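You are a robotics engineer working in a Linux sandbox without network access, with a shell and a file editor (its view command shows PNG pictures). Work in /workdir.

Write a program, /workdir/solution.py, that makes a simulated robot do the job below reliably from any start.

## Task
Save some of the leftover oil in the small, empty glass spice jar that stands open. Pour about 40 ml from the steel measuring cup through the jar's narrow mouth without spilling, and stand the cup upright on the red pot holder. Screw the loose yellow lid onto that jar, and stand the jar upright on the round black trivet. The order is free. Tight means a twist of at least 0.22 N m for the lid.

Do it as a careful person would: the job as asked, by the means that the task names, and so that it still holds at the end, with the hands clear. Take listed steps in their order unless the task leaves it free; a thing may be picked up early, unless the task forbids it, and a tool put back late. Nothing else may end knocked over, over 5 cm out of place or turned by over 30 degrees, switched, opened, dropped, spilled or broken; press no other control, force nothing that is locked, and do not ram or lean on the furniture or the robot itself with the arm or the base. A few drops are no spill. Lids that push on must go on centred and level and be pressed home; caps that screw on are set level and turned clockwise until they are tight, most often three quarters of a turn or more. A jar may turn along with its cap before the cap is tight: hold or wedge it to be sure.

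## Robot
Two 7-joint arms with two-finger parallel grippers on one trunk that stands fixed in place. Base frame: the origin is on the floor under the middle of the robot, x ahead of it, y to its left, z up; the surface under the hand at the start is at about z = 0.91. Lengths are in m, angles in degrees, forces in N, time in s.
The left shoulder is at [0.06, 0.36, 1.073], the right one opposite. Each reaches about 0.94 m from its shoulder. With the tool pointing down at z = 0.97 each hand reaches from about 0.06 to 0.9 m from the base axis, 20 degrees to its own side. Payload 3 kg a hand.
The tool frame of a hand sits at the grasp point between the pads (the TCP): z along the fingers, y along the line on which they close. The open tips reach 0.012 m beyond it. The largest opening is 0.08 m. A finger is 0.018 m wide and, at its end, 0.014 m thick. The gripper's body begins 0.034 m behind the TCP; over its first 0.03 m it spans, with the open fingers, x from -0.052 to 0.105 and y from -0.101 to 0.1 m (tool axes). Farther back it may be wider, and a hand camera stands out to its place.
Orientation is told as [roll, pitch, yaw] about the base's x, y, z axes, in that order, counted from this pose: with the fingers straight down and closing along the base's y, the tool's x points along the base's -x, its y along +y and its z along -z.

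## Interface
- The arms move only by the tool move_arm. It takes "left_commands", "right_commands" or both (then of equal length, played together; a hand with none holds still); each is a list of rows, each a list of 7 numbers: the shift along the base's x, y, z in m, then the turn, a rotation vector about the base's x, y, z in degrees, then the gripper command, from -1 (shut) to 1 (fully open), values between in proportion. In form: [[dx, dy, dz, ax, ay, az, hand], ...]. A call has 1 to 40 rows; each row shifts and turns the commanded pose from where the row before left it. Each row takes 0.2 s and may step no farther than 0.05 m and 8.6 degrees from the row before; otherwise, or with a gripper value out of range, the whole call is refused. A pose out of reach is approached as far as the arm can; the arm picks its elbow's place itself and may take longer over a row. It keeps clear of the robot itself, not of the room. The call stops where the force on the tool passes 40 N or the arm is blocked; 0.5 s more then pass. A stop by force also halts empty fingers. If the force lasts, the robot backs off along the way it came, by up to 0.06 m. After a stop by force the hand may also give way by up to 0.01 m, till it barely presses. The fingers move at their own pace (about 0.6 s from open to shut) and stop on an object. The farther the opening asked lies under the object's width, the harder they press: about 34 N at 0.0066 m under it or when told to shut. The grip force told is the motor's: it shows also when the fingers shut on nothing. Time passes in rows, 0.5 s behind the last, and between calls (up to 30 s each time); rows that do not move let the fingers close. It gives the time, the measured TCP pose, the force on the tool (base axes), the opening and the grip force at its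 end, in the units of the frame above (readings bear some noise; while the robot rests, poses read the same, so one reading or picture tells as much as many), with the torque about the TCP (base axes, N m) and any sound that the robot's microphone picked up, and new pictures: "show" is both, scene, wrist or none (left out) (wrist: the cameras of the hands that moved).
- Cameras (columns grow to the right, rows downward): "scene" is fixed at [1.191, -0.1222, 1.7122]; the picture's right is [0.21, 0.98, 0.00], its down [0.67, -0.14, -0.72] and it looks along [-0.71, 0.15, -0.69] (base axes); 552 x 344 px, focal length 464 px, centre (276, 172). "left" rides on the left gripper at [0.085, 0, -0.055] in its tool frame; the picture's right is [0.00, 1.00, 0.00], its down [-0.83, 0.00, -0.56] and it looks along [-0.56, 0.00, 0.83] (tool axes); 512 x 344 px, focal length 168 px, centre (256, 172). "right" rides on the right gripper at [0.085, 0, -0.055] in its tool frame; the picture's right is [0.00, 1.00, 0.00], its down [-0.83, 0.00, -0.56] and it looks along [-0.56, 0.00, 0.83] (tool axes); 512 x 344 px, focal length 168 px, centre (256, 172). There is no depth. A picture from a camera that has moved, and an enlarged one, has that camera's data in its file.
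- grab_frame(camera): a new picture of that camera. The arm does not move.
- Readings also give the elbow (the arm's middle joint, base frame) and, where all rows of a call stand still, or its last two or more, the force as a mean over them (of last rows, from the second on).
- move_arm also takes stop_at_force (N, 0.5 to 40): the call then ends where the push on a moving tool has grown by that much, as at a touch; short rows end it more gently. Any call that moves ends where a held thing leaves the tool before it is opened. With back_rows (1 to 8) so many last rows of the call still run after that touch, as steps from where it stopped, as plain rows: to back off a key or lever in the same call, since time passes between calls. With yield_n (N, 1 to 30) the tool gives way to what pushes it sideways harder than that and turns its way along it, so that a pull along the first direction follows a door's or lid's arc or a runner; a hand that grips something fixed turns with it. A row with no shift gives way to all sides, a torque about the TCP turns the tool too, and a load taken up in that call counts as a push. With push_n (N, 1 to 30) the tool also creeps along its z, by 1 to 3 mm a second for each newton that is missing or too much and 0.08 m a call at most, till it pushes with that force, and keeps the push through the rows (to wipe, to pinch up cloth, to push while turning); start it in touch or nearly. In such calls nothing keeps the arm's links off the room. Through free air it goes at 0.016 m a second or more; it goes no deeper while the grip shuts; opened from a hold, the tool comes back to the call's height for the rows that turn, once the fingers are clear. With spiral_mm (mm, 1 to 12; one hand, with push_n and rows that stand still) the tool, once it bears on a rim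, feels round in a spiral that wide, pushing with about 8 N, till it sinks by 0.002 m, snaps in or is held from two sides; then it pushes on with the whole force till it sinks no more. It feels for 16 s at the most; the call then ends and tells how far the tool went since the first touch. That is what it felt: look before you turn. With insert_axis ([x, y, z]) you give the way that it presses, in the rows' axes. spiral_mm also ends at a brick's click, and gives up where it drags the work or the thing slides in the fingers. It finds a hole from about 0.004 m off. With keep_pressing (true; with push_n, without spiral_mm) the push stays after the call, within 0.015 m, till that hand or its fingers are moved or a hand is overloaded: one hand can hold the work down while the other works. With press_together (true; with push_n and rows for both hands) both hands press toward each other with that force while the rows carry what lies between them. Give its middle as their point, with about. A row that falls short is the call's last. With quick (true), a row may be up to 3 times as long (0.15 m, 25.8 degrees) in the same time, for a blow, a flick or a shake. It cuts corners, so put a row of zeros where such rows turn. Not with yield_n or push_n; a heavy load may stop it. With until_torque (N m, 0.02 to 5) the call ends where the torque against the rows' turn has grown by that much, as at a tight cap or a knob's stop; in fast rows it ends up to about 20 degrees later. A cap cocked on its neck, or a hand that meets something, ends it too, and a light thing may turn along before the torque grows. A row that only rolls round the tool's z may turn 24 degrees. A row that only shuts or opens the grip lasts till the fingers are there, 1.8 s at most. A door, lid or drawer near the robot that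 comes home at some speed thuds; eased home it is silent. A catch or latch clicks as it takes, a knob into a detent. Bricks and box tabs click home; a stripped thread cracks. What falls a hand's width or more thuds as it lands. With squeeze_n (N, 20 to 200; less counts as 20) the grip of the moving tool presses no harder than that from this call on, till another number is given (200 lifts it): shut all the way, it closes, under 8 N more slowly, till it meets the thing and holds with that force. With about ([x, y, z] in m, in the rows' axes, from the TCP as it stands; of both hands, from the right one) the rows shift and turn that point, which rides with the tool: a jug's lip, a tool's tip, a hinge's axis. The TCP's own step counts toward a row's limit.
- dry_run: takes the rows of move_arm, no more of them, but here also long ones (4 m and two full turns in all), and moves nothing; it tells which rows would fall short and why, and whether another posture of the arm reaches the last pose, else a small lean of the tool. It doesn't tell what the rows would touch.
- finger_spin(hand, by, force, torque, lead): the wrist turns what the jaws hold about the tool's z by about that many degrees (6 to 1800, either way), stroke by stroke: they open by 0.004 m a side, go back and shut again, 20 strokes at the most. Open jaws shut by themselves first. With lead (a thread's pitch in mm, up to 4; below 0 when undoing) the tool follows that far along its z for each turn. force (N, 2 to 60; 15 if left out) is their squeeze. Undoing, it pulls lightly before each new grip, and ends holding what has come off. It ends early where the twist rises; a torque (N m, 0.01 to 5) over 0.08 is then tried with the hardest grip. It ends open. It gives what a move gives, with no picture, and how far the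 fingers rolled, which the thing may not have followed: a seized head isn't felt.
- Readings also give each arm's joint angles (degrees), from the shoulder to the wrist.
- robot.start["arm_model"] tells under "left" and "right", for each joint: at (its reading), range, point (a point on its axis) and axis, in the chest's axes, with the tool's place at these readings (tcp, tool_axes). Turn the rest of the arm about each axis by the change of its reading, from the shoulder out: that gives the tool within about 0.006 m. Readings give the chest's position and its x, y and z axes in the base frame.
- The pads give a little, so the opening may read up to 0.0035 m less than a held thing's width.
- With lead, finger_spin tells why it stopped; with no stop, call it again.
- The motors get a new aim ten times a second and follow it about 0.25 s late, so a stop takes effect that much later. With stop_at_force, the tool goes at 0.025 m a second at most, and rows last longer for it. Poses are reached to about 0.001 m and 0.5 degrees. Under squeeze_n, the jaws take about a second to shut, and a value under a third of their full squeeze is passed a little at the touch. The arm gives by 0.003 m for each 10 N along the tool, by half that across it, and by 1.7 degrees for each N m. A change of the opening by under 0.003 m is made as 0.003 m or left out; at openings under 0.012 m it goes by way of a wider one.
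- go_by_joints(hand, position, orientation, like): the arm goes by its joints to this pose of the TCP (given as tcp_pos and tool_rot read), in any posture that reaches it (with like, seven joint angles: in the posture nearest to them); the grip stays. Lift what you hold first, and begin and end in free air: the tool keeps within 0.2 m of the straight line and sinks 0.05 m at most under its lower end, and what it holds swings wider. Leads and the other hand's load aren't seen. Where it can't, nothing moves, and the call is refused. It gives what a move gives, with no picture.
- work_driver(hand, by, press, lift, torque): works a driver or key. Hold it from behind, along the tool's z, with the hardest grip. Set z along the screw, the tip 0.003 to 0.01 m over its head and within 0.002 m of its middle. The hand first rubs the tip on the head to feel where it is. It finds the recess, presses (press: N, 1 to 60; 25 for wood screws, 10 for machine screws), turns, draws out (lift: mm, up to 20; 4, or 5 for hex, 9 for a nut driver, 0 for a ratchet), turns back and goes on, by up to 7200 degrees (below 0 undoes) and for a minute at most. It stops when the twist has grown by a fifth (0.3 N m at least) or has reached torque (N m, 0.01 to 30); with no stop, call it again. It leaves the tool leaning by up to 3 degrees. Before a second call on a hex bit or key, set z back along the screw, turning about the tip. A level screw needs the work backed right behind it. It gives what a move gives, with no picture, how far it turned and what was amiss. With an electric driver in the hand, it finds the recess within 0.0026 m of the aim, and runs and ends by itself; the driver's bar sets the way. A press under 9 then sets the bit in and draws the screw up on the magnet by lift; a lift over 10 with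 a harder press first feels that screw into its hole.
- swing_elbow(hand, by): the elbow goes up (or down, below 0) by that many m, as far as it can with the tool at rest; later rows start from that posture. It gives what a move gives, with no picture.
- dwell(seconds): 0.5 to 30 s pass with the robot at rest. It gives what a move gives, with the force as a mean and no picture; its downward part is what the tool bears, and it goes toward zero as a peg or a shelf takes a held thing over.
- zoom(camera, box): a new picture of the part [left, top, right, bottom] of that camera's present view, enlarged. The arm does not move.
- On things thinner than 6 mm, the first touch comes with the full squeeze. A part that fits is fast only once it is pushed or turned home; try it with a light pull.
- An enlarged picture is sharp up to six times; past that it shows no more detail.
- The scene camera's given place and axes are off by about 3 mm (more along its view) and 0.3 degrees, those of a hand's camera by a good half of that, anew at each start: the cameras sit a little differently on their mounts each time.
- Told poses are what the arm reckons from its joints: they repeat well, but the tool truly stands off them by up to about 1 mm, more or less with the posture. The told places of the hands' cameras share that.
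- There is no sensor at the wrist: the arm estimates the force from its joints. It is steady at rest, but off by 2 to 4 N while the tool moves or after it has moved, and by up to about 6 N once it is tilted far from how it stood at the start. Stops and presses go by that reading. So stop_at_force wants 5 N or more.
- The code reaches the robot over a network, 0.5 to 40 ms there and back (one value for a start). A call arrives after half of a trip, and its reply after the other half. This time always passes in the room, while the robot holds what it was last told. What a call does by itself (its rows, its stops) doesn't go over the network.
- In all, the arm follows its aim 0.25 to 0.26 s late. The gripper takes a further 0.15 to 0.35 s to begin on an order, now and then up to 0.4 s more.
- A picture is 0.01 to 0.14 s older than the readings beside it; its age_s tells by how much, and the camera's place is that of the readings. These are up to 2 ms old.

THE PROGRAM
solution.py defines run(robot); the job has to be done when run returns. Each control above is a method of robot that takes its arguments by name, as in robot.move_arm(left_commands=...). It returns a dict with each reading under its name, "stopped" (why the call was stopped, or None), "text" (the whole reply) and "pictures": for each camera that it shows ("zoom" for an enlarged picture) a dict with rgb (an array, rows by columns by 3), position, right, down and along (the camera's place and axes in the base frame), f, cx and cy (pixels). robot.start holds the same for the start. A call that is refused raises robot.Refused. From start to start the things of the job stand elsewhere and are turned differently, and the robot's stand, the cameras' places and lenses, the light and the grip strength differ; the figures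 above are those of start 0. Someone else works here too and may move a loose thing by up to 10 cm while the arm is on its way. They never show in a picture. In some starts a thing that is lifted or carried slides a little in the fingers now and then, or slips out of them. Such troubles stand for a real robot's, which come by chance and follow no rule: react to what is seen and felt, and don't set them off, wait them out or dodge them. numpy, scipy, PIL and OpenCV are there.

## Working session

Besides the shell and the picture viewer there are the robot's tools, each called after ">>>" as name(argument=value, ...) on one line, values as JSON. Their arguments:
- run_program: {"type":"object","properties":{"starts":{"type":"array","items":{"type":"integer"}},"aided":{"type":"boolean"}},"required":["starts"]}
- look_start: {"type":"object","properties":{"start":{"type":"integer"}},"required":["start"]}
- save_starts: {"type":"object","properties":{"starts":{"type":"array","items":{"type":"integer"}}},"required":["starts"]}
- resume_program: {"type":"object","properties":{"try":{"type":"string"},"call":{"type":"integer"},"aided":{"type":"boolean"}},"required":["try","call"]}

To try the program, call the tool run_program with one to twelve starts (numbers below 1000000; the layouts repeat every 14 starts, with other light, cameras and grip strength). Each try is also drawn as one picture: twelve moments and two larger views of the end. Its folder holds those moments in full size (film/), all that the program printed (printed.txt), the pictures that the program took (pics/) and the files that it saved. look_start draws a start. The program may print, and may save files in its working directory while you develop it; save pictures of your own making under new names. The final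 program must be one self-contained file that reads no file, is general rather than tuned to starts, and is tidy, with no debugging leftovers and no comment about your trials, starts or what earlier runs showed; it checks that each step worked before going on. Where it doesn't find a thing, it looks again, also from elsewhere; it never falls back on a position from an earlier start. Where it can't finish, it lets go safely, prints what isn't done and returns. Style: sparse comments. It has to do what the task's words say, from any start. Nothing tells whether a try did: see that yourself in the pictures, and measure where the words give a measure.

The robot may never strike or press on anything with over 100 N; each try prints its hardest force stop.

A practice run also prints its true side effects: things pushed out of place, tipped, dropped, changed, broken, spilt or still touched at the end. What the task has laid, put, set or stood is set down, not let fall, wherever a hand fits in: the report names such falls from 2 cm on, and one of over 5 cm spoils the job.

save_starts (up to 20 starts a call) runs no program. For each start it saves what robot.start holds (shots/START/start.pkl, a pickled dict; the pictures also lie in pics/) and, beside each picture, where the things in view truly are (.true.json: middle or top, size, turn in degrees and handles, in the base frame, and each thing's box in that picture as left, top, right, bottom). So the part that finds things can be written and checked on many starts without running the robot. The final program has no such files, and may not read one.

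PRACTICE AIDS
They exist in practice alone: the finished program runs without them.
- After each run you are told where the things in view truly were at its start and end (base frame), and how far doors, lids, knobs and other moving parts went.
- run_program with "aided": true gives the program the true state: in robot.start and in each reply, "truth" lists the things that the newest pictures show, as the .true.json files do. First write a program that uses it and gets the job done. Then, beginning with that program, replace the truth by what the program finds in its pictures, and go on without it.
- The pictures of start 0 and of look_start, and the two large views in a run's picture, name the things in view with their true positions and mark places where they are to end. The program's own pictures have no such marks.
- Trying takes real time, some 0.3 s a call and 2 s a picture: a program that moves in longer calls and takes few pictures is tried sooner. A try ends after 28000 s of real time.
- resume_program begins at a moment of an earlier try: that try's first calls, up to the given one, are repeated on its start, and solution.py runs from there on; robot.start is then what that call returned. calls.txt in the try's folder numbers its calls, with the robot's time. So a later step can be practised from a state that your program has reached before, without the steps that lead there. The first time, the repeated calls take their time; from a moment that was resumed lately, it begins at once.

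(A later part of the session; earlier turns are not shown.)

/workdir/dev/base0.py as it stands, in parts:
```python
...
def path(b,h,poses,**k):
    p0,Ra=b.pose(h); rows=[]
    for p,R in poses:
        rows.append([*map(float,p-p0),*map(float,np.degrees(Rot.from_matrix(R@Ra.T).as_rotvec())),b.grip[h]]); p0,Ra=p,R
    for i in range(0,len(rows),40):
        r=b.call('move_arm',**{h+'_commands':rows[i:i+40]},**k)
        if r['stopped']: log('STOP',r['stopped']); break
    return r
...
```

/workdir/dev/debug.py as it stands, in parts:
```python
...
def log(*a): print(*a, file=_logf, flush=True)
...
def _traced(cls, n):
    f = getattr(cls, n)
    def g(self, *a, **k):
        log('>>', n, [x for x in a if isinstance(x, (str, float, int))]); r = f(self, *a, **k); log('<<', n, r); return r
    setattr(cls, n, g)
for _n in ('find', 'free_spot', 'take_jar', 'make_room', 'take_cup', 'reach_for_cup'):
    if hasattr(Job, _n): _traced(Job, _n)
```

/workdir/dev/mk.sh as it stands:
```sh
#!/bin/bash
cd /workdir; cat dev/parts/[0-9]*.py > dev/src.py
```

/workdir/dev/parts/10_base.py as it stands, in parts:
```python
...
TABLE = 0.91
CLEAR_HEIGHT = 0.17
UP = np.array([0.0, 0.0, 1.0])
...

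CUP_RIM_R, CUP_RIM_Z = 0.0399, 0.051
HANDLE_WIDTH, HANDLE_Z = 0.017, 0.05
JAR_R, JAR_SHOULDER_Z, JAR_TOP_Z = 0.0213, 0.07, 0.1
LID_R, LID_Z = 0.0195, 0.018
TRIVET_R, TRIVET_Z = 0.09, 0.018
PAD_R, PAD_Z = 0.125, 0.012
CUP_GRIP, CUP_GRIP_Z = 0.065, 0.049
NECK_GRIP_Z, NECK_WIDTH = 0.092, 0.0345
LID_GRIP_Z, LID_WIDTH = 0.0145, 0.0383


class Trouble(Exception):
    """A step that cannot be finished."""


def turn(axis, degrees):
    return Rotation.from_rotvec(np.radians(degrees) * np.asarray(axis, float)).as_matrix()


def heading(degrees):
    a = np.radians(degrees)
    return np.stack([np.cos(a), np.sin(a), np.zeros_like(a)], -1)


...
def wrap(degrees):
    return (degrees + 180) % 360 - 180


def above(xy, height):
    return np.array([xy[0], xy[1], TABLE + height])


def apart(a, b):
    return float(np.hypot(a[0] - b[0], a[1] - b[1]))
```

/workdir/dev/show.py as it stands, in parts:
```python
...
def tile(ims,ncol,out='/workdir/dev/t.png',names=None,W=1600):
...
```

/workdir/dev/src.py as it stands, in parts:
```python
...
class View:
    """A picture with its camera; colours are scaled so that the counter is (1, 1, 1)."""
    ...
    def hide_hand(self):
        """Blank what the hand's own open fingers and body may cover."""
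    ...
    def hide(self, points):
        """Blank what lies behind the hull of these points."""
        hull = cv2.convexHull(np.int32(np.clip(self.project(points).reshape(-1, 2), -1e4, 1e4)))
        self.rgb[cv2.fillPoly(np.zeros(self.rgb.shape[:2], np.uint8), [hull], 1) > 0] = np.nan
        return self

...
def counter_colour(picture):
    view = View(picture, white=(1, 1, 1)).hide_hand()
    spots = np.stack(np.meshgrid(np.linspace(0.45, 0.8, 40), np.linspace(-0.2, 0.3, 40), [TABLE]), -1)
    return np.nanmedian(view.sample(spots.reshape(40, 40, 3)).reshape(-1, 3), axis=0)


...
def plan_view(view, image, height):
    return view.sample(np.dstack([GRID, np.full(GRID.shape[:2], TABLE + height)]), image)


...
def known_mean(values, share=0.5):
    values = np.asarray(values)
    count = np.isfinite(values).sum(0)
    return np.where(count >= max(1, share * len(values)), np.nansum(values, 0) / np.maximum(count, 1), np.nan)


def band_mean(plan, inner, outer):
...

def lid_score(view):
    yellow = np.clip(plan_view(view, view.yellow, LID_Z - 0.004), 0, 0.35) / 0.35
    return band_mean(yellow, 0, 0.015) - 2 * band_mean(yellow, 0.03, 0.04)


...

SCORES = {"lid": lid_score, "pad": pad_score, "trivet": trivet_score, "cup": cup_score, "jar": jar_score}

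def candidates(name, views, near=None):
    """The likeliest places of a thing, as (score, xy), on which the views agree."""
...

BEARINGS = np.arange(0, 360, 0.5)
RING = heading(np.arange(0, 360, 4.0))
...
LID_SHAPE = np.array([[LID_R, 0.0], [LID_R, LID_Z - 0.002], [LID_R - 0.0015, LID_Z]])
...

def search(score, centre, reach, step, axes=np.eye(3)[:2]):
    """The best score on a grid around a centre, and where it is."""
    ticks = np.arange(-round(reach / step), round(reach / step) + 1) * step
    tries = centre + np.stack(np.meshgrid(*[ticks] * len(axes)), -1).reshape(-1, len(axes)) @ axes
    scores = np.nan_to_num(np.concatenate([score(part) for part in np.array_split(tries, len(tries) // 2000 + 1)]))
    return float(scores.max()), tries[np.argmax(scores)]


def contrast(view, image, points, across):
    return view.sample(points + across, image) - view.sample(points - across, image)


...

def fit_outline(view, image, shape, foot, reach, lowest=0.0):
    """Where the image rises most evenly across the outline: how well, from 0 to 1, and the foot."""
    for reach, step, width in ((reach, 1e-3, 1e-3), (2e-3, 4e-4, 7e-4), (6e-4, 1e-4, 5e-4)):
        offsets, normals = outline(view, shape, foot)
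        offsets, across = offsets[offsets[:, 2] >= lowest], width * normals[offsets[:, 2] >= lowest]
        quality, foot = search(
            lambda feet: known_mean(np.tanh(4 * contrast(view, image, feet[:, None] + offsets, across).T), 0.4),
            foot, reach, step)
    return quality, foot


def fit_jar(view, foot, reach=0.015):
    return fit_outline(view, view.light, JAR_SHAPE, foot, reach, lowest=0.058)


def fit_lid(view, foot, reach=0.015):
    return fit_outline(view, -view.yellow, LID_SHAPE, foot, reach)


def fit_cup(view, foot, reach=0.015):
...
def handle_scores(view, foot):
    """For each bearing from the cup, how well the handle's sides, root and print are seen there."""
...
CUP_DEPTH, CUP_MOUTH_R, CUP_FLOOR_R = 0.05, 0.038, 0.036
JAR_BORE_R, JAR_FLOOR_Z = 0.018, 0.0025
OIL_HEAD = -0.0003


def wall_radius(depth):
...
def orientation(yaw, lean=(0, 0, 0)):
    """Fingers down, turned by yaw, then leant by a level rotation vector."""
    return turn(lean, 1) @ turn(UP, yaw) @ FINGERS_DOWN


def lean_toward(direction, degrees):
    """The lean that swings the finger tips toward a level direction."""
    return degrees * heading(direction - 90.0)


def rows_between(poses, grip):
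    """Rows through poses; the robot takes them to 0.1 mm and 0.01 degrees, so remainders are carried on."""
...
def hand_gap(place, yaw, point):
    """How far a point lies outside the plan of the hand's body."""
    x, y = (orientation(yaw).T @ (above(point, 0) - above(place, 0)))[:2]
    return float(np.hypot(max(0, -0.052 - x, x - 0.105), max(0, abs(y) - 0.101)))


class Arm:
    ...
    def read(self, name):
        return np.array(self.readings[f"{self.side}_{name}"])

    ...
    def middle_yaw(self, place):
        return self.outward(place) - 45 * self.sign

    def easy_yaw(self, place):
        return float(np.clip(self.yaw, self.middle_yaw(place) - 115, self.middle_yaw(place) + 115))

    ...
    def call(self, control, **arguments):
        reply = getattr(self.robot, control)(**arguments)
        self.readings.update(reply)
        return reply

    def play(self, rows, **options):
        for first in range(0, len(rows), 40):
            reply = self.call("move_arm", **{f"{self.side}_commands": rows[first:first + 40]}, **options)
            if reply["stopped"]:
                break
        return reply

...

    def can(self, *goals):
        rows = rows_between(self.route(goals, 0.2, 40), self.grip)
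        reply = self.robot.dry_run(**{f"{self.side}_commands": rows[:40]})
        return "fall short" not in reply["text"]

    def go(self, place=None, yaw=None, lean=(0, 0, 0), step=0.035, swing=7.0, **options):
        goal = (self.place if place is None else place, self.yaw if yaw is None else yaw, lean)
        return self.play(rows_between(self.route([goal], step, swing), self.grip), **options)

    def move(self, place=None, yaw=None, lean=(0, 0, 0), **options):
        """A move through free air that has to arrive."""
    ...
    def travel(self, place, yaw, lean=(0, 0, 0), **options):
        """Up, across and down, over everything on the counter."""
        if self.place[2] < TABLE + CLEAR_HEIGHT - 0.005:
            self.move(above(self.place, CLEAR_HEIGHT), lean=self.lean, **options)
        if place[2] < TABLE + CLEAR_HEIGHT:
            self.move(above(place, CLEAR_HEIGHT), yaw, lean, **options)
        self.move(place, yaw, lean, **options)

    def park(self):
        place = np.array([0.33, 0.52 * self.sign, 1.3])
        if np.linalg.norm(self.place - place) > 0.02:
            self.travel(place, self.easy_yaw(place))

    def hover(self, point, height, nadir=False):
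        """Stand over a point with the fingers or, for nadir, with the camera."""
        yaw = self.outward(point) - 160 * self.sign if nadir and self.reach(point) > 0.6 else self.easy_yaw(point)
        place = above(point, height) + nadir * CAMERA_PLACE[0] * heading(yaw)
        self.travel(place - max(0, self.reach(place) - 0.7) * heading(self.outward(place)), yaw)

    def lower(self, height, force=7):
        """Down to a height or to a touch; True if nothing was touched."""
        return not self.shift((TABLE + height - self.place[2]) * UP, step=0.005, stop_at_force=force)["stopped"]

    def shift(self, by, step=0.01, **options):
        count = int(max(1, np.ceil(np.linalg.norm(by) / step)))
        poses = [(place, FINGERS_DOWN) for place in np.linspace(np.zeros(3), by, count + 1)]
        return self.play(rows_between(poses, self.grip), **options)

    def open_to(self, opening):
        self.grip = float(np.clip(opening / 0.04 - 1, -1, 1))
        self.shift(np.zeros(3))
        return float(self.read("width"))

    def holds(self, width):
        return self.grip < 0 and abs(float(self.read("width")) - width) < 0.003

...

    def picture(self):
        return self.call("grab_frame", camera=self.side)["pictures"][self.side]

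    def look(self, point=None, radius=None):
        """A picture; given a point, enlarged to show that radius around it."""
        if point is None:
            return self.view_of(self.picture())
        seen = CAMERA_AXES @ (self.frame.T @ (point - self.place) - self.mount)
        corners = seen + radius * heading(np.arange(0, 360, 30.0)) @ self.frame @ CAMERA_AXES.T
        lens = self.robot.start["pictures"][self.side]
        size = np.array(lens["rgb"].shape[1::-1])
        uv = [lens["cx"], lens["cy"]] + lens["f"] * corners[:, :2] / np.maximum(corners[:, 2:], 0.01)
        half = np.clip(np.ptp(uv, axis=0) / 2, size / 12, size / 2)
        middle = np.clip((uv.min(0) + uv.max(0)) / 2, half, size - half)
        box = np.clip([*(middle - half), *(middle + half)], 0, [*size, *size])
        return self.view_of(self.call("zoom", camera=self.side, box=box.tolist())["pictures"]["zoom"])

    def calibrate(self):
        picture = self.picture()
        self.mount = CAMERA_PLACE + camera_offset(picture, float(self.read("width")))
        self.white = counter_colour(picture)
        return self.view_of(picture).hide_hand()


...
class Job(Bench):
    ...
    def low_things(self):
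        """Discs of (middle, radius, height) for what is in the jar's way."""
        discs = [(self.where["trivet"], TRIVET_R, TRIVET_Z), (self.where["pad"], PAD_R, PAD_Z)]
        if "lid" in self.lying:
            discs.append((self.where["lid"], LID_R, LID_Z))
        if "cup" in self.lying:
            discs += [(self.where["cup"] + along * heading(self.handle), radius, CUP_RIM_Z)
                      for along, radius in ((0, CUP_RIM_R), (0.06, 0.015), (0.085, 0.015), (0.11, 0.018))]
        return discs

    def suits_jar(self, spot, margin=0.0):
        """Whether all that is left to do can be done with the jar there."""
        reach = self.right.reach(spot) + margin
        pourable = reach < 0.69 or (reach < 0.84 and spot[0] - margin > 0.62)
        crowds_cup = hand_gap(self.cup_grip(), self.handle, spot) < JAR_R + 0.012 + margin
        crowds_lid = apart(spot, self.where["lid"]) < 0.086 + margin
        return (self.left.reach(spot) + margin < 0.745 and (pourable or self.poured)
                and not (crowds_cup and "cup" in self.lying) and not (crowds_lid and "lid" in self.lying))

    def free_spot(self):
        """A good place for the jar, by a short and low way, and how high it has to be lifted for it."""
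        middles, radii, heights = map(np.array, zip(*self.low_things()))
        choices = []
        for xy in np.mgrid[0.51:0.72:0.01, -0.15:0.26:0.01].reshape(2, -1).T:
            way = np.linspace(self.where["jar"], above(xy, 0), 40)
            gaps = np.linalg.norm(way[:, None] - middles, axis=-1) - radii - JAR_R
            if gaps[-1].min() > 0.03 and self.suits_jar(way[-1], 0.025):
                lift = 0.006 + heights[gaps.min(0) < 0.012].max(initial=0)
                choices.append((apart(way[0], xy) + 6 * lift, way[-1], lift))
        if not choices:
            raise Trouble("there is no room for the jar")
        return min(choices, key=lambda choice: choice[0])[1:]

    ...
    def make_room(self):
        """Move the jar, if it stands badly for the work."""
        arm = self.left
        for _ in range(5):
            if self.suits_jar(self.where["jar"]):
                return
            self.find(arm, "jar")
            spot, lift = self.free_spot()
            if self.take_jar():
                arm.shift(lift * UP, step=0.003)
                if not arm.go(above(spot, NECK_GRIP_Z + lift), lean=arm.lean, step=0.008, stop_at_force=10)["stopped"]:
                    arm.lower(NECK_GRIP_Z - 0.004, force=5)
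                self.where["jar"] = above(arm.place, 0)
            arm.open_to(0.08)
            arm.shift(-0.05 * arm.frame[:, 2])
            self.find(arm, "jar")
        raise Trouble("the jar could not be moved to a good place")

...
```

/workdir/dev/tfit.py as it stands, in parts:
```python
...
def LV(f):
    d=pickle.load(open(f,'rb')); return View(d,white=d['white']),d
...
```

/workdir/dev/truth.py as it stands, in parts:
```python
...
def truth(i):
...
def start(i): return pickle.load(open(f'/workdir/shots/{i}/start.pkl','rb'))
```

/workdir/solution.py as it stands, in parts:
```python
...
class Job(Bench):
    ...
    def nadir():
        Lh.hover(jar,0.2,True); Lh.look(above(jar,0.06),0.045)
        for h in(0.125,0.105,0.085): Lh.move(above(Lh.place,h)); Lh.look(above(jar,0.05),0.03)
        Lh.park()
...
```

```bash
cd /workdir; cat > dev/parts/45_oil.py <<'EOF'


def fit_held_cup(view, place, frame):
    """Quality, the rim's middle in the tool's frame, and by how much the cup droops."""
    light = view.light
    arc = heading(np.r_[35:165:1.5, 195:325:1.5])

    def score(tries, width):
        axes = Rotation.from_rotvec(np.outer(tries[:, 3] / CUP_GRIP, [0, 1, 0])).as_matrix() @ frame.T
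        points = place + (tries[:, None, :3] + CUP_RIM_R * arc) @ axes
        return known_mean(np.tanh(abs(contrast(view, light, points, width * arc @ axes)).T / 0.3))

    best = np.array([CUP_GRIP, 0, CUP_GRIP_Z - CUP_RIM_Z, 0.006])
    for reach, step, free in ((0.014, 5e-4, [0, 3]), (0.0012, 3e-4, [0, 1, 3])):
        best = search(lambda tries: score(tries, 5e-4), best, reach, step, np.eye(4)[free])[1]
    fit = minimize(lambda x: -np.nan_to_num(score(x[None], 3e-4)[0]), best, method="Nelder-Mead",
                   options={"initial_simplex": best + 5e-4 * np.eye(5, 4), "xatol": 2e-5})
    droop = float(np.degrees(fit.x[3] / CUP_GRIP))
    return -fit.fun, turn([0, -1, 0], droop) @ fit.x[:3], droop


# ---------------------------------------------------------------- oil
# The cup's frame has its origin in the middle of the rim and its z toward the floor.

def wall_radius(depth):
    return np.interp(depth, [0, CUP_DEPTH], [CUP_MOUTH_R, CUP_FLOOR_R])


def oil_below(up, level):
    depths = (np.arange(100) + 0.5) * CUP_DEPTH / 100
    radii = wall_radius(depths)
    cut = np.clip((level - up[2] * depths) / (np.hypot(up[0], up[1]) + 1e-9) / radii, -1, 1)
    return 1e6 * CUP_DEPTH * np.mean(radii ** 2 * (np.pi - np.arccos(cut) + cut * np.sqrt(1 - cut ** 2)))


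def oil_kept(tilt):
    up = turn([1, 0, 0], tilt) @ -UP
    return oil_below(up, -CUP_MOUTH_R * up[1] - RUN_OFF)


def tilt_keeping(volume):
    return brentq(lambda tilt: oil_kept(tilt) - np.clip(volume, 0.5, 190), 1, 90)


def fit_cup_oil(view, middle, axes):
    """Quality and volume of the oil in the tilted cup, from its shore line on wall and floor."""
    oily, up = view.oily, axes[2]
    slope = np.hypot(up[0], up[1])
    uphill = up * [1, 1, 0] / slope
    spokes = RING[RING @ uphill < -0.1]
    climbs = up - (spokes @ up)[:, None] * spokes
    chord = np.outer(np.arange(-14, 15) * 0.0025, np.cross(UP, uphill))
    across = np.r_[climbs / np.linalg.norm(climbs, axis=1, keepdims=True), np.tile(uphill, (len(chord), 1))]

    def score(level):
        depths = (level - CUP_MOUTH_R * spokes @ up) / (up[2] + (CUP_FLOOR_R - CUP_MOUTH_R) / CUP_DEPTH * spokes @ up)
        wall = wall_radius(depths)[:, None] * spokes + depths[:, None] * UP
        floor = chord + (level - up[2] * CUP_DEPTH) / slope * uphill
        inside = np.r_[(depths > 0.001) & (depths < CUP_DEPTH - 0.003), np.linalg.norm(floor, axis=1) < CUP_FLOOR_R - 0.003]
        steps = contrast(view, oily, middle + np.r_[wall, floor + CUP_DEPTH * UP] @ axes.T, 0.0012 * across @ axes.T)
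        return -np.nansum(np.tanh(steps[inside] / 0.3)) / (inside.sum() + 15)

    levels = np.arange(-0.062, -0.005, 2e-4)
    scores = np.convolve([score(level) for level in levels], [0.25, 0.5, 0.25], "same")
    return float(scores.max()), oil_below(up, levels[np.argmax(scores)])


def fit_jar_oil(view, foot):
    """Quality and volume of the oil in the jar, from how large its surface looks from above."""
    blue = np.log(view.rgb[..., 2] + 0.05)

    def score(middles):
        return known_mean(np.tanh(contrast(view, blue, middles[:, None] + JAR_BORE_R * RING, 3e-4 * RING).T / 0.5), 0.4)

    fits = [(*search(score, foot + level * UP, 0.002, 2.5e-4), level) for level in np.arange(JAR_FLOOR_Z, 0.054, 5e-4)]
    quality, _, level = max(fits, key=lambda fit: fit[0])
    return quality, 1e6 * np.pi * JAR_BORE_R ** 2 * (level - JAR_FLOOR_Z)
EOF
python - <<'EOF'
p='/workdir/dev/parts/10_base.py'; s=open(p).read()
s=s.replace('''CUP_RIM_R, CUP_RIM_Z = 0.0399, 0.051
''','''CUP_RIM_R, CUP_RIM_Z = 0.0399, 0.051
CUP_MOUTH_R, CUP_FLOOR_R, CUP_DEPTH = 0.038, 0.036, 0.05
''').replace('''LID_R, LID_Z = 0.0195, 0.018
''','''JAR_BORE_R, JAR_FLOOR_Z = 0.018, 0.0025
LID_R, LID_Z = 0.0195, 0.018
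CAP_Z = 0.086
''').replace('''LID_GRIP_Z, LID_WIDTH = 0.0145, 0.0383
''','''LID_GRIP_Z, LID_WIDTH = 0.0145, 0.0383
BODY_GRIP_Z, BODY_WIDTH = 0.028, 0.0413

PORTION, LEAST_PORTION = 39.5, 34.5
RUN_OFF = 0.0008  # how far under the lip the oil comes to rest
TWIST, LEAST_TWIST = 0.48, 0.35  # N m, with room for the error of the torque readings
GENTLY = {"step": 0.012, "swing": 3.5}
VICE, VICE_YAW = np.array([0.56, 0.15, 1.13]), 95.0  # where both hands meet to tighten the lid
''')
open(p,'w').write(s)

p='/workdir/dev/parts/30_survey.py'; s=open(p).read()
s=s.replace('''def lid_score(view):
    yellow = np.clip(plan_view(view, view.yellow, LID_Z - 0.004), 0, 0.35) / 0.35
    return band_mean(yellow, 0, 0.015) - 2 * band_mean(yellow, 0.03, 0.04)
''','''def lid_score(view, base=0.0):
    yellow = np.clip(plan_view(view, view.yellow, base + LID_Z - 0.004), 0, 0.35) / 0.35
    return band_mean(yellow, 0, 0.015) - 2 * band_mean(yellow, 0.03, 0.04)


def cap_score(view):
    return lid_score(view, CAP_Z)
''').replace('''SCORES = {"lid": lid_score, "pad"''','''SCORES = {"lid": lid_score, "cap": cap_score, "pad"''')
open(p,'w').write(s)

p='/workdir/dev/parts/40_fits.py'; s=open(p).read()
s=s.replace('''def fit_outline(view, image, shape, foot, reach, lowest=0.0):''','''def fit_outline(view, image, shape, foot, reach, lowest=0.0, axes=LEVEL):''')
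s=s.replace('''            foot, reach, step)
    return quality, foot''','''            foot, reach, step, axes)
    return quality, foot''')
s=s.replace('''def fit_lid(view, foot, reach=0.015):
    return fit_outline(view, -view.yellow, LID_SHAPE, foot, reach)''','''def fit_lid(view, foot, reach=0.015, axes=LEVEL):
    return fit_outline(view, -view.yellow, LID_SHAPE, foot, reach, axes=axes)''')
s=s.replace("axes=np.eye(3)[:2]","axes=LEVEL").replace("BEARINGS = np.arange","LEVEL = np.eye(3)[:2]\nBEARINGS = np.arange")
if not s.startswith('\n'): s='\n\n'+s
open(p,'w').write(s)

p='/workdir/dev/parts/50_arm.py'; s=open(p).read()
s=s.replace('''        reply = getattr(self.robot, control)(**arguments)
''','''        try:
            reply = getattr(self.robot, control)(**arguments)
        except self.robot.Refused as refusal:
            raise Trouble(f"{control} was refused: {refusal}") from refusal
''')
a=s.index('    def can(self'); b=s.index('    def go(self')
s=s[:a]+'''    def follow(self, poses):
        """Ease into the first of the poses, then go through them."""
        place, frame = poses[0]
        swing = Rotation.from_matrix(frame @ self.frame.T).as_rotvec(degrees=True)
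        lead_in = [(self.place + share * (place - self.place), turn(swing, share) @ self.frame) for share in np.arange(4) / 4]
        return self.play(rows_between(lead_in + poses, self.grip))

'''+s[b:]
s=s.replace('''        place = above(point, height) + nadir''','''        place = point + height * UP + nadir''')
s=s.replace('''    def lower(self, height, force=7):
        """Down to a height or to a touch; True if nothing was touched."""
        return not self.shift((TABLE + height - self.place[2]) * UP, step=0.005, stop_at_force=force)["stopped"]
''','''    def lower(self, z, force=7):
        """Down to z or to a touch; True if nothing was touched."""
        return not self.shift((z - self.place[2]) * UP, step=0.005, stop_at_force=force)["stopped"]

    def roll(self, degrees, step, **options):
        count = int(np.ceil(abs(degrees) / step))
        return self.play([[0, 0, 0, 0, 0, float(degrees / count), self.grip]] * count, **options)
''')
s=s.replace('''    def holds(self, width):''','''    def release(self):
        self.open_to(0.08)
        if self.place[2] < TABLE + CLEAR_HEIGHT:
            self.shift(-0.05 * self.frame[:, 2])

    def holds(self, width):''')
if not s.startswith('\n'): s='\n\n'+s
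open(p,'w').write(s)
EOF
cat > dev/parts/60_bench.py <<'EOF'


# ---------------------------------------------------------------- finding things

OVERLOOKS = [(0.45, 0.2, 0), (0.52, -0.02, 0), (0.5, 0.3, 40), (0.6, 0.12, -60)]
CLOSE_LOOKS = {  # fit, least quality, the hand's height, the height and radius to be shown
    "jar": (fit_jar, 0.45, 0.2, 0.08, 0.05), "cup": (fit_cup, 0.65, 0.24, CUP_RIM_Z, 0.14),
    "lid": (fit_lid, 0.45, 0.2, LID_Z, 0.05), "cap": (fit_lid, 0.45, 0.17, LID_Z, 0.05)}


class Bench:
    """Both arms, and the foot of each thing where it was seen last. The cap is the lid on the jar."""

    def __init__(self, robot):
        readings = dict(robot.start)
        self.left, self.right = Arm(robot, "left", readings), Arm(robot, "right", readings)
        self.where = {}
        self.handle_votes = np.zeros(len(BEARINGS))

    @property
    def handle(self):
        return float(BEARINGS[np.argmax(self.handle_votes)])

    def note_cup(self, view, foot):
        """Glare can hide the handle in one view, so views count together while the cup stays put."""
        kept = 0.7 if apart(foot, self.where["cup"]) < 0.004 else 0
        self.handle_votes = kept * self.handle_votes + handle_scores(view, foot)
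        self.where["cup"] = foot

    def foot(self, name, xy):
        height = CAP_Z if name == "cap" else 0
        for support, top in (("pad", PAD_Z), ("trivet", TRIVET_Z)):
            if name in CLOSE_LOOKS and apart(xy, self.where[support]) < 0.085:
                height += top
        return above(xy, height)

    def overlook(self, arm, x, y, yaw):
        arm.travel(np.array([x, y * arm.sign, 1.3]), yaw * arm.sign)

    def survey(self):
        for arm in (self.left, self.right):
            self.overlook(arm, *OVERLOOKS[0])
        views = [self.left.calibrate(), self.right.calibrate()]
        for name in ("pad", "trivet", "cup", "jar", "lid"):
            self.where[name] = above(candidates(name, views)[0][1], 0)

    def guesses(self, arm, name):
        last = self.where[name]
        yield last
        yield self.foot(name, candidates(name, [arm.look().hide_hand()], near=last)[0][1])
        for pair in (OVERLOOKS[:2], OVERLOOKS[2:]):
            views = []
            for spot in pair:
                self.overlook(arm, *spot)
                views.append(arm.look().hide_hand())
            found = candidates(name, views, near=last if name == "cap" else None)  # other jars have such a cap too
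            yield from (self.foot(name, xy) for score, xy in found if score > 0)

    def inspect(self, arm, name, guess):
        """A close look at where a thing should be; its foot, or None."""
        if name not in CLOSE_LOOKS:
            arm.hover(guess, 0.26)
            score, xy = candidates(name, [arm.look().hide_hand()], near=guess)[0]
            return above(xy, 0) if score > 0.3 else None
        fit, least, hand_height, height, radius = CLOSE_LOOKS[name]
        for _ in range(2):
            arm.hover(guess, hand_height, nadir=name != "cup")
            view = arm.look(guess + height * UP, radius)
            quality, foot = fit(view, guess, 0.04)
            if quality > least and apart(foot, guess) < 0.015:
                break
            guess = self.foot(name, foot)
        if quality < least:
            return None
        if name == "cup":
            self.note_cup(view, foot)
        return foot

    def find(self, arm, name):
        (self.right if arm is self.left else self.left).park()
        for guess in self.guesses(arm, name):
            foot = self.inspect(arm, name, guess)
            if foot is not None:
                self.where[name] = foot
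                return foot
        raise Trouble(f"the {name} was not found")
EOF
cat > dev/parts/70_job.py <<'EOF'


# ---------------------------------------------------------------- the job

def require(condition, trouble):
    if not condition:
        raise Trouble(trouble)


class Job(Bench):
    def __init__(self, robot):
        super().__init__(robot)
        self.in_jar = 0.0
        self.capped = False
        self.rim, self.droop = None, 0.0
        self.tilt, self.pour_yaw = 0.0, 0.0

    # ---- room for the work

    def cup_grip(self):
        return self.where["cup"] + CUP_GRIP * heading(self.handle) + CUP_GRIP_Z * UP

    def low_things(self):
        """Discs of (middle, radius, height) for what is in the jar's way."""
        cup = [(self.where["cup"] + along * heading(self.handle), radius, CUP_RIM_Z + PAD_Z)
               for along, radius in ((0, CUP_RIM_R), (0.06, 0.015), (0.085, 0.015), (0.11, 0.018))]
        return cup + [(self.where["trivet"], TRIVET_R, TRIVET_Z), (self.where["pad"], PAD_R, PAD_Z),
                      (self.where["lid"], LID_R, LID_Z)]

    def suits_jar(self, spot, margin=0.0):
        """Whether all that is left to do can be done with the jar there."""
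        reach = self.right.reach(spot) + margin
        pourable = reach < 0.69 or (reach < 0.84 and spot[0] - margin > 0.62)
        clear_of_cup = hand_gap(self.cup_grip(), self.handle, spot) > JAR_R + 0.012 + margin
        return (self.left.reach(spot) + margin < 0.745 and apart(spot, self.where["lid"]) > 0.086 + margin
                and (self.in_jar > LEAST_PORTION or (pourable and clear_of_cup)))

    def free_spot(self):
        """A good place for the jar, by a short and low way, and how high it has to be lifted for it."""
        middles, radii, heights = map(np.array, zip(*self.low_things()))
        choices = []
        for xy in np.mgrid[0.51:0.72:0.01, -0.15:0.26:0.01].reshape(2, -1).T:
            way = np.linspace(self.where["jar"], above(xy, 0), 40)
            gaps = np.linalg.norm((way[:, None] - middles)[..., :2], axis=-1) - radii - JAR_R
            if gaps[-1].min() > 0.03 and self.suits_jar(way[-1], 0.025):
                lift = 0.006 + heights[gaps.min(0) < 0.012].max(initial=0)
                choices.append((apart(way[0], xy) + 6 * lift, way[-1], lift))
        require(choices, "there is no room for the jar")
        return min(choices, key=lambda choice: choice[0])[1:]

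    def take_jar(self):
        arm, foot = self.left, self.where["jar"]
        outward = arm.outward(foot)
        slant = np.clip((arm.reach(foot) - 0.72) * 220, 0, 40)
        yaw, lean = outward - 180 if slant else arm.easy_yaw(foot), lean_toward(outward, slant)
        back = -orientation(yaw, lean)[:, 2]
        arm.travel(foot + NECK_GRIP_Z * UP + 0.09 * back, yaw, lean)
        for distance in (0.04, 0.0):
            quality, foot = fit_jar(arm.look(foot + 0.085 * UP, 0.05), foot)
            require(quality > 0.45, "the jar is not where it was")
            reply = arm.go(foot + NECK_GRIP_Z * UP + distance * back, yaw, lean, step=0.005, stop_at_force=7)
            require(not reply["stopped"], "the hand met something on its way to the jar")
        arm.open_to(0)
        require(arm.holds(NECK_WIDTH), "the jar was not gripped")

    def make_room(self):
        """Move the jar, if it stands badly for the work."""
        arm = self.left
        if self.suits_jar(self.where["jar"]):
            return
        self.find(arm, "jar")
        spot, lift = self.free_spot()
        self.take_jar()
        arm.shift((TABLE + NECK_GRIP_Z + lift - arm.place[2]) * UP, step=0.003)
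        if arm.holds(NECK_WIDTH):
            arm.go(spot + (NECK_GRIP_Z + lift) * UP, lean=arm.lean, step=0.008, stop_at_force=10)
        self.where["jar"] = above(arm.place, 0)
        arm.lower(TABLE + NECK_GRIP_Z - 0.004, force=5)
        arm.release()
        require(self.suits_jar(self.find(arm, "jar")), "the jar stands badly for the work")

    # ---- cup and oil

    def take_cup(self):
        arm = self.right
        self.left.park()
        arm.open_to(0.05)
        middle = arm.middle_yaw(self.cup_grip())
        yaw = middle + wrap(self.handle - middle)
        arm.travel(above(self.cup_grip(), CLEAR_HEIGHT), yaw)
        for height in (0.036, 0.0):
            view = arm.look(self.cup_grip(), 0.12)
            quality, foot = fit_cup(view, self.where["cup"], 0.03)
            require(quality > 0.65, "the cup is not where it was")
            self.note_cup(view, foot)
            require(abs(wrap(self.handle - yaw)) < 20 and self.suits_jar(self.where["jar"]), "the cup has moved")
            yaw += wrap(self.handle - yaw)
            arm.move(above(self.cup_grip(), arm.place[2] - TABLE), yaw)
            require(arm.lower(self.cup_grip()[2] + height), "the hand met something on its way to the cup")
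        quality, foot = fit_cup(arm.look(), self.where["cup"], 0.01)
        require(quality > 0.6 and apart(foot, self.where["cup"]) < 0.005, "the cup has moved")
        arm.open_to(0)
        require(arm.holds(HANDLE_WIDTH), "the cup's handle was not gripped")
        self.rim, self.droop = arm.frame.T @ (foot + CUP_RIM_Z * UP - arm.place), 0.0
        arm.move(above(arm.place, CLEAR_HEIGHT), **GENTLY)
        self.see_held_cup()

    def see_held_cup(self):
        arm = self.right
        view = arm.look()
        require(arm.holds(HANDLE_WIDTH), "the cup slipped out of the hand")
        quality, rim, droop = fit_held_cup(view, arm.place, arm.frame)
        require(quality > 0.55, "the cup does not sit well in the hand")
        self.rim, self.droop = rim, droop
        return view

    def pour_pose(self, tilt):
        """The tool's pose that tilts the cup sideways with its lip just over the jar's mouth."""
        ahead = self.pour_yaw + 90
        frame = orientation(self.pour_yaw, lean_toward(ahead, tilt)) @ turn([0, 1, 0], self.droop)
        gap = min(0.065, 0.005 + 0.014 / np.tan(np.radians(max(tilt, 1))))
        lip = self.where["jar"] + (JAR_TOP_Z + gap) * UP + 0.003 * heading(ahead)
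        return lip - frame @ (self.rim - [0, CUP_MOUTH_R + 0.001, 0]), frame

    def tip(self, tilt, pace):
        tilts = np.linspace(self.tilt, tilt, int(np.ceil(abs(tilt - self.tilt) / pace)) + 1)
        reply = self.right.follow([self.pour_pose(each) for each in tilts])
        self.tilt = tilt
        require(not reply["stopped"] and np.linalg.norm(self.right.place - self.pour_pose(tilt)[0]) < 0.004,
                "the cup could not be held over the jar")

    def watch_pour(self):
        """Correct the aim; the oil in the cup, or None if it cannot be made out."""
        arm = self.right
        view = self.see_held_cup()
        middle, axes = arm.place + arm.frame @ self.rim, arm.frame @ turn([0, -1, 0], self.droop)
        quality, volume = fit_cup_oil(view, middle, axes)
        if self.tilt > 24:
            seen, foot = fit_jar(view.hide(middle + (CUP_RIM_R + 0.002) * RING @ axes.T), self.where["jar"])
            require(seen > 0.5, "the jar is not under the cup")
            self.where["jar"] = foot
        return volume if quality > 0.22 else None

    def pour(self):
        """Measure the oil while it nears the lip, then tilt slowly to where the right rest stays in the cup."""
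        arm, jar, before = self.right, self.where["jar"], self.in_jar
        self.tilt, self.pour_yaw = 0.0, arm.outward(jar) + (-30 if arm.reach(jar) < 0.69 else 180)
        arm.travel(self.pour_pose(0)[0], self.pour_yaw, **GENTLY)
        self.see_held_cup()
        try:
            volumes, brim = [], 46.0
            while self.tilt < brim - 0.5:
                self.tip(min(max(self.tilt + 7, 11), brim), 1.5)
                volume = self.watch_pour()
                if volume is not None:
                    volumes.append(volume)
                    brim = tilt_keeping(np.median(volumes[-3:])) - 3
            require(volumes, "no oil was seen in the cup")
            full = np.median(volumes[-3:])
            last = tilt_keeping(full - (PORTION - before))
            for tilt in np.linspace(self.tilt, last, int(np.ceil((last - self.tilt) / 2.5)) + 1)[1:]:
                self.in_jar = before + max(0, full - oil_kept(tilt))
                self.tip(tilt, 0.07)
                self.watch_pour()
            arm.call("dwell", seconds=3)
        finally:
            self.level_cup()

    def level_cup(self):
        arm = self.right
        reached = min(self.tilt, float(np.linalg.norm(arm.lean)))
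        arm.follow([self.pour_pose(tilt) for tilt in np.r_[np.arange(reached, 0, -1.0), 0]])

    def gauge_jar(self):
        arm = self.left
        foot = self.find(arm, "jar")
        require(arm.lower(foot[2] + 0.1), "the hand met something beside the jar")
        quality, volume = fit_jar_oil(arm.look(foot + 0.05 * UP, 0.03), foot)
        if quality > 0.5 and volume < self.in_jar - 5:
            self.in_jar = volume

    def see_pad_from_afar(self):
        """The cup hides the pot holder from the hand that carries it."""
        view = View(self.right.picture("scene"), white=self.right.white)
        score, xy = candidates("pad", [view], near=self.where["pad"])[0]
        if score > 0.55 and apart(xy, self.where["pad"]) > 0.02:
            self.where["pad"] = above(xy, 0)
            return False
        return True

    def put_cup_down(self):
        arm = self.right
        for _ in range(3):
            yaw = 75.0
            lean = lean_toward(yaw + 180, self.droop)
            place = self.where["pad"] + (PAD_Z + CUP_RIM_Z) * UP - orientation(yaw, lean) @ self.rim
            arm.travel(above(place, CLEAR_HEIGHT), yaw, lean, **GENTLY)
            if self.see_pad_from_afar():
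                break
        self.where["cup"] = self.foot("cup", self.where["pad"])
        arm.move(place + 0.02 * UP, yaw, lean, **GENTLY)
        self.see_held_cup()
        lean = lean_toward(yaw + 180, self.droop)
        place = self.where["cup"] + CUP_RIM_Z * UP - orientation(yaw, lean) @ self.rim
        arm.go(place - 0.001 * UP, yaw, lean, step=0.003, swing=1.5, stop_at_force=6)
        arm.release()

    def fill_jar(self):
        if self.in_jar < LEAST_PORTION:
            self.find(self.left, "jar")
            self.find(self.right, "cup")
            self.make_room()
            self.take_cup()
            self.pour()
            self.put_cup_down()
        self.gauge_jar()
        require(self.in_jar > LEAST_PORTION, "there is too little oil in the jar")

    def cup_is_on_pad(self):
        pad = self.find(self.right, "pad")
        return apart(self.find(self.right, "cup"), pad) < 0.035

    def stand_cup(self):
        if not self.cup_is_on_pad():
            self.make_room()
            self.take_cup()
            self.put_cup_down()
            require(self.cup_is_on_pad(), "the cup is not on the pot holder")

    # ---- lid and jar

    def take_lid(self, name):
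        arm, foot = self.left, self.where[name]
        yaws = arm.middle_yaw(foot) + np.arange(-155, 156, 5.0)
        room = [min(hand_gap(foot, yaw, self.where["jar"]), 0.07) for yaw in yaws]
        yaw = yaws[np.argmax(room - 1e-5 * abs(yaws - arm.easy_yaw(foot)))]
        arm.travel(foot + (LID_GRIP_Z + 0.1) * UP, yaw)
        for height in (0.035, 0.0):
            quality, foot = fit_lid(arm.look(foot + LID_Z * UP, 0.05), foot)
            require(quality > 0.45, "the lid is not where it was")
            self.where[name] = foot
            arm.move(above(foot, arm.place[2] - TABLE))
            require(arm.lower(foot[2] + LID_GRIP_Z + height), "the hand met something on its way to the lid")
        arm.open_to(0)
        require(arm.holds(LID_WIDTH), "the lid was not gripped")

    def see_held_lid(self):
        """From the tool to the foot of the lid in it."""
        arm = self.left
        foot = arm.place - LID_GRIP_Z * UP
        view = arm.look(foot + LID_Z / 2 * UP, 0.04)
        require(arm.holds(LID_WIDTH), "the lid slipped out of the hand")
        quality, foot = fit_lid(view, foot, 0.01, axes=arm.frame.T[[0, 2]])
        require(quality > 0.4, "the lid does not sit well in the hand")
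        return foot - arm.place

    def start_lid(self):
        """Set the lid on the jar and turn it on until it carries the jar."""
        arm = self.left
        jar = self.find(arm, "jar")
        first_yaw = arm.outward(jar) + 100
        arm.travel(jar + (JAR_TOP_Z + 0.03 + LID_GRIP_Z) * UP, first_yaw)
        seat = jar + CAP_Z * UP - self.see_held_lid()
        arm.move(seat + 0.024 * UP)
        require(not arm.lower(seat[2] - 0.003, force=5), "the jar is not under the lid")
        if arm.place[2] > seat[2] + 0.005:
            arm.roll(1e-6, 1, push_n=8, spiral_mm=4)
        require(arm.place[2] < seat[2] + 0.005, "the lid does not go over the jar's neck")
        arm.play([[0, 0, 0, 0, 0, 0, arm.grip]] * 5, push_n=10)
        loose = arm.place[2]
        for _ in range(3):
            arm.roll(-290, 10, push_n=10)
            if arm.place[2] < loose - 0.001:
                self.capped = True
                self.where["cap"] = above(arm.place, jar[2] - TABLE + CAP_Z)
                return
            arm.open_to(0.055)
            arm.roll(290, 20)
            arm.open_to(0)
        raise Trouble("the lid does not take the thread")

    def twist(self):
        return (self.left.read("torque")[2] - self.right.read("torque")[2]) / 2

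    def tighten(self):
        """The right hand holds the jar's body from the side, below the left hand."""
        left, right = self.left, self.right
        first_yaw = VICE_YAW - 90
        left.travel(VICE, first_yaw, **GENTLY)
        body = left.place + self.see_held_lid() + (BODY_GRIP_Z - CAP_Z) * UP
        along, level = heading(VICE_YAW), lean_toward(VICE_YAW, 90)
        way = [(body - 0.3 * along + 0.14 * UP, VICE_YAW, np.zeros(3)), (body - 0.16 * along + 0.05 * UP, VICE_YAW, level),
               (body - 0.06 * along, VICE_YAW, level)]
        right.travel(*way[0])
        try:
            for goal in way[1:]:
                right.move(*goal)
            require(not right.go(body, VICE_YAW, level, step=0.005, stop_at_force=8)["stopped"], "the hand met the jar")
            for _ in range(4):
                right.open_to(0)
                require(right.holds(BODY_WIDTH), "the jar's body was not gripped")
                if self.turn_until_tight(first_yaw - 200) > LEAST_TWIST:
                    return
                right.open_to(0.08)
                left.roll(first_yaw - left.yaw, 8)
            raise Trouble("the lid does not get tight")
        finally:
            right.open_to(0.08)
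            for goal in way[::-1]:
                right.go(*goal)

    def turn_until_tight(self, last_yaw):
        slack, twist = self.twist(), 0.0
        for _ in range(15):
            if twist > TWIST or self.left.yaw < last_yaw + 5:
                break
            self.left.roll(-min(40, self.left.yaw - last_yaw), 1, until_torque=max(TWIST - twist, 0.12))
            twist = self.twist() - slack
        return twist

    def cap_jar(self):
        if self.capped:
            self.find(self.left, "cap")
            self.take_lid("cap")
        else:
            self.find(self.left, "lid")
            self.make_room()
            self.take_lid("lid")
            self.start_lid()
        self.tighten()

    def jar_is_on_trivet(self):
        trivet = self.find(self.left, "trivet")
        return apart(self.find(self.left, "cap"), trivet) < 0.045

    def stand_jar(self):
        arm = self.left
        if not arm.holds(LID_WIDTH):
            if self.jar_is_on_trivet():
                return
            self.take_lid("cap")
        trivet = self.find(arm, "trivet")
        spot = trivet - np.clip(arm.reach(trivet) - 0.73, 0, 0.035) * heading(arm.outward(trivet))
        arm.travel(spot + (TRIVET_Z + CAP_Z + LID_GRIP_Z + 0.03) * UP, arm.yaw, **GENTLY)
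        score, xy = candidates("trivet", [arm.look().hide_hand()], near=trivet)[0]
        require(score > 0.3 and apart(xy, trivet) < 0.015, "the trivet has moved")
        rest = TABLE + TRIVET_Z + CAP_Z - self.see_held_lid()[2]
        require(not arm.lower(rest - 0.005, force=5), "the trivet is not under the jar")
        self.where["cap"] = above(arm.place, TRIVET_Z + CAP_Z)
        arm.release()
        require(self.jar_is_on_trivet(), "the jar is not on the trivet")

    # ---- trouble

    def put_lid_back(self):
        """Set down what the left hand holds by the lid, where it was taken from."""
        arm = self.left
        foot = self.where["cap" if self.capped else "lid"]
        arm.travel(foot + (LID_GRIP_Z + 0.02) * UP, arm.easy_yaw(foot), **GENTLY)
        arm.lower(foot[2] + LID_GRIP_Z - 0.005, force=5)

    def let_go(self):
        if self.right.holds(HANDLE_WIDTH):
            self.put_cup_down()
        if self.left.holds(LID_WIDTH):
            self.put_lid_back()
        for arm in (self.right, self.left):
            arm.release()
            arm.park()

    def attempt(self, step):
        for _ in range(5):
            try:
                step()
                return True
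            except Trouble as trouble:
                print(f"Trying again: {trouble}.")
                self.let_go()
        return False


def run(robot):
    job = Job(robot)
    steps = [("looking over the counter", job.survey), ("pouring the oil", job.fill_jar),
             ("standing the cup on the pot holder", job.stand_cup), ("screwing the lid on", job.cap_jar),
             ("standing the jar on the trivet", job.stand_jar)]
    try:
        while steps and job.attempt(steps[0][1]):
            del steps[0]
        job.let_go()
    except Trouble as trouble:
        print(f"Stopped: {trouble}.")
    print("Not done: " + ", ".join(name for name, _ in steps) + "." if steps else "Done.")
EOF
python - <<'EOF'
p='/workdir/dev/parts/50_arm.py'; s=open(p).read()
s=s.replace('''    def picture(self):
        return self.call("grab_frame", camera=self.side)["pictures"][self.side]
''','''    def picture(self, camera):
        return self.call("grab_frame", camera=camera)["pictures"][camera]
''').replace("self.picture()","self.picture(self.side)")
open(p,'w').write(s)
p='/workdir/dev/debug.py'; s=open(p).read()
s=s[:s.index("for _n in ('find'")]+'''for _n in ('find', 'free_spot', 'take_jar', 'make_room', 'take_cup', 'tip', 'pour', 'gauge_jar', 'put_cup_down', 'see_pad_from_afar', 'stand_cup', 'take_lid', 'see_held_lid',
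           'start_lid', 'tighten', 'turn_until_tight', 'stand_jar', 'let_go', 'put_lid_back'):
    if hasattr(Job, _n): _traced(Job, _n)
_ti = Trouble.__init__
def _tinit(self, *a):
    log('TROUBLE', *a); _ti(self, *a)
Trouble.__init__ = _tinit
def _motion(n):
    f = getattr(Arm, n)
    def g(self, *a, **k):
        r = f(self, *a, **k)
        log('       .', self.side, n, [round(float(x), 4) for x in a], k, 'at', self.place, f'yaw {self.yaw:.1f} w {float(self.read("width")):.4f} F', self.read('contact_force'),
            'Tz', self.readings['left_torque'][2], self.readings['right_torque'][2], f't={self.readings["time"]:.0f}')
        return r
    setattr(Arm, n, g)
for _n in ('roll', 'lower', 'open_to'): _motion(_n)
_gauge = Job.gauge_jar
def _gauge_logged(self):
    log('IN_JAR by cup', self.in_jar); _gauge(self)
Job.gauge_jar = _gauge_logged
'''
s=s.replace("r = f(self, *a, **k); log('<<', n, r); return r","r = f(self, *a, **k)\n        if r is not None: log('<<', n, r)\n        return r")
open(p,'w').write(s)
EOF
bash dev/mk.sh; cat dev/src.py dev/debug.py > solution.py; python -m pyflakes dev/src.py 2>&1 | head
cat > dev/tpad.py <<'EOF'
import sys; sys.path.insert(0,'dev')
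from ov import *; from truth import start
for i in range(0,40,2):
    S=start(i); w=counter_colour(S['pictures']['right']); v=View(S['pictures']['scene'],white=w); T=truth(i)
    q,xy=candidates('pad',[v],near=T['pad'])[0]; print(i,round(q,2),np.round((xy-T['pad'])*1e3),end=' | ')
print()
for s in (0,8,18):
    fs=sorted(glob.glob(f'runs/014_start{s}/*nadir.pkl'))
    for k in range(3):
        v,d=LV(fs[4*k]); q,foot=fit_jar(v,above(d['point'],0))
        print(s,k,[np.round(fit_jar_oil(LV(f)[0],foot),2) for f in fs[4*k+2:4*k+4]])
EOF
python dev/tpad.py
```

```text
python3.13: No module named pyflakes
0 0.68 [ -1. -16.] | 2 0.66 [20.  7.] | 4 0.68 [ 8. -0.] | 6 0.67 [15.  7.] | 8 0.65 [-2.  7.] | 10 0.67 [13. -0.] | 12 0.67 [10.  7.] | 14 0.67 [ -1. -16.] | 16 0.67 [15.  5.] | 18 0.67 [13. 15.] | 20 0.67 [13.  5.] | 22 0.64 [ 18. -10.] | 24 0.67 [13.  5.] | 26 0.68 [8. 5.] | 28 0.67 [ -1. -11.] | 30 0.67 [20. -0.] | 32 0.66 [20. 17.] | 34 0.67 [23. -8.] | 36 0.64 [13. 10.] | 38 0.67 [13.  7.] | 
0 0 [array([ 0.76, 17.81]), array([ 0.74, 18.83])]
0 1 [array([ 0.8 , 31.55]), array([ 0.76, 32.06])]
0 2 [array([ 0.84, 42.24]), array([ 0.86, 41.22])]
8 0 [array([ 0.63, 19.34]), array([ 0.64, 19.34])]
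8 1 [array([ 0.68, 31.55]), array([ 0.71, 31.05])]
8 2 [array([ 0.75, 40.72]), array([ 0.75, 40.72])]
18 0 [array([ 0.76, 19.34]), array([ 0.75, 19.34])]
18 1 [array([ 0.75, 33.59]), array([ 0.75, 33.59])]
18 2 [array([ 0.77, 43.26]), array([ 0.8 , 43.26])]
```

```bash
cd /workdir; sed -i 's/if score > 0.55 and apart(xy, self.where\["pad"\]) > 0.02:/if score > 0.55 and apart(xy, self.where["pad"]) > 0.03:/' dev/parts/70_job.py; cat > dev/dbg.sh <<'EOF'
#!/bin/bash
cd /workdir; bash dev/mk.sh; cat dev/src.py dev/debug.py $1 > solution.py; python -c "import ast;ast.parse(open('solution.py').read())"
EOF
bash dev/dbg.sh
```

```text
(no output)
```

>>> run_program(starts=[0,3], aided=true)

```text
start 0: the program ran to its end; ended at 726 s after 335 calls; force stops 0; side effects: none; picture: runs/015_start0/film.png
truly, at the start (base frame, m): measuring cup middle [0.466, -0.008, 0.936], turned -79.0 degrees; paprika jar middle [0.683, 0.045, 0.96], turned 35.0 degrees; pot holder middle [0.484, -0.272, 0.916], turned -13.0 degrees; trivet top [0.718, 0.281, 0.928], turned 23.0 degrees; lid middle [0.52, 0.12, 0.919], turned 90.0 degrees; lid middle [0.54, -0.43, 1.004], turned 90.0 degrees; trivet middle [0.718, 0.281, 0.919], turned 23.0 degrees; oregano jar middle [0.54, -0.43, 0.96], turned 90.0 degrees
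truly, at the end (base frame, m): measuring cup middle [0.491, -0.24, 0.947], turned 74.0 degrees; paprika jar middle [0.683, 0.044, 0.96], turned 32.0 degrees; pot holder middle [0.484, -0.272, 0.916], turned -13.0 degrees; trivet top [0.718, 0.281, 0.928], turned 23.0 degrees; lid middle [0.54, -0.43, 1.004], turned 90.0 degrees; pepper mill middle [0.48, -0.65, 1.0], turned 90.0 degrees; salt shaker middle [0.53, -0.57, 0.954], turned 90.0 degrees; oregano jar middle [0.54, -0.43, 0.96], turned 90.0 degrees; hot sauce bottle middle [0.5, -0.75, 1.001], turned 90.0 degrees
truly, parts that move: heat dial turns from 0 (shut) to 180 (open) degrees: 0 at the start, 0 to 0 on the way, 0 at the end
Trying again: the jar is not under the cup.
Trying again: the cup's handle was not gripped.
Trying again: the cup has moved.
Trying again: the cup's handle was not gripped.
Trying again: the lid does not go over the jar's neck.
Trying again: the lid does not go over the jar's neck.
Trying again: the lid does not go over the jar's neck.
Trying again: the lid does not go over the jar's neck.
Trying again: the left hand did not get where it should.
Not done: screwing the lid on, standing the jar on the trivet.

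start 3: the program ran to its end; ended at 101 s after 52 calls; force stops 0; side effects: measuring cup is still touched; picture: runs/015_start3/film.png
truly, at the start (base frame, m): measuring cup middle [0.406, 0.008, 0.936], turned 162.0 degrees; paprika jar middle [0.386, 0.151, 0.96], turned 133.0 degrees; pot holder middle [0.484, -0.213, 0.916], turned -17.0 degrees; trivet top [0.629, 0.232, 0.928], turned -59.0 degrees; trivet middle [0.629, 0.232, 0.919], turned -59.0 degrees; lid middle [0.49, -0.43, 1.004], turned 90.0 degrees; stoneware crock middle [0.95, -0.1, 1.043], turned -19.0 degrees
truly, at the end (base frame, m): measuring cup middle [0.489, -0.176, 0.962], turned 75.0 degrees; paprika jar middle [0.57, 0.06, 0.96], turned 135.0 degrees; pot holder middle [0.484, -0.213, 0.916], turned -17.0 degrees; trivet top [0.629, 0.232, 0.928], turned -59.0 degrees; lid middle [0.49, -0.43, 1.004], turned 90.0 degrees; oregano jar middle [0.49, -0.43, 0.96], turned 90.0 degrees; lid middle [0.47, 0.12, 0.919], turned 90.0 degrees; salt shaker middle [0.48, -0.57, 0.954], turned 90.0 degrees; trivet middle [0.629, 0.232, 0.919], turned -59.0 degrees; heat dial middle [0.906, -0.226, 0.978], turned to 0.0 degrees (shut 0.0, open 180.0); glass lid middle [0.715, -0.52, 0.949], turned 115.0 degrees
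truly, parts that move: heat dial turns from 0 (shut) to 180 (open) degrees: 0 at the start, 0 to 0 on the way, 0 at the end
Trying again: the cup does not sit well in the hand.
Stopped: the cup does not sit well in the hand.
Not done: pouring the oil, standing the cup on the pot holder, screwing the lid on, standing the jar on the trivet.
```

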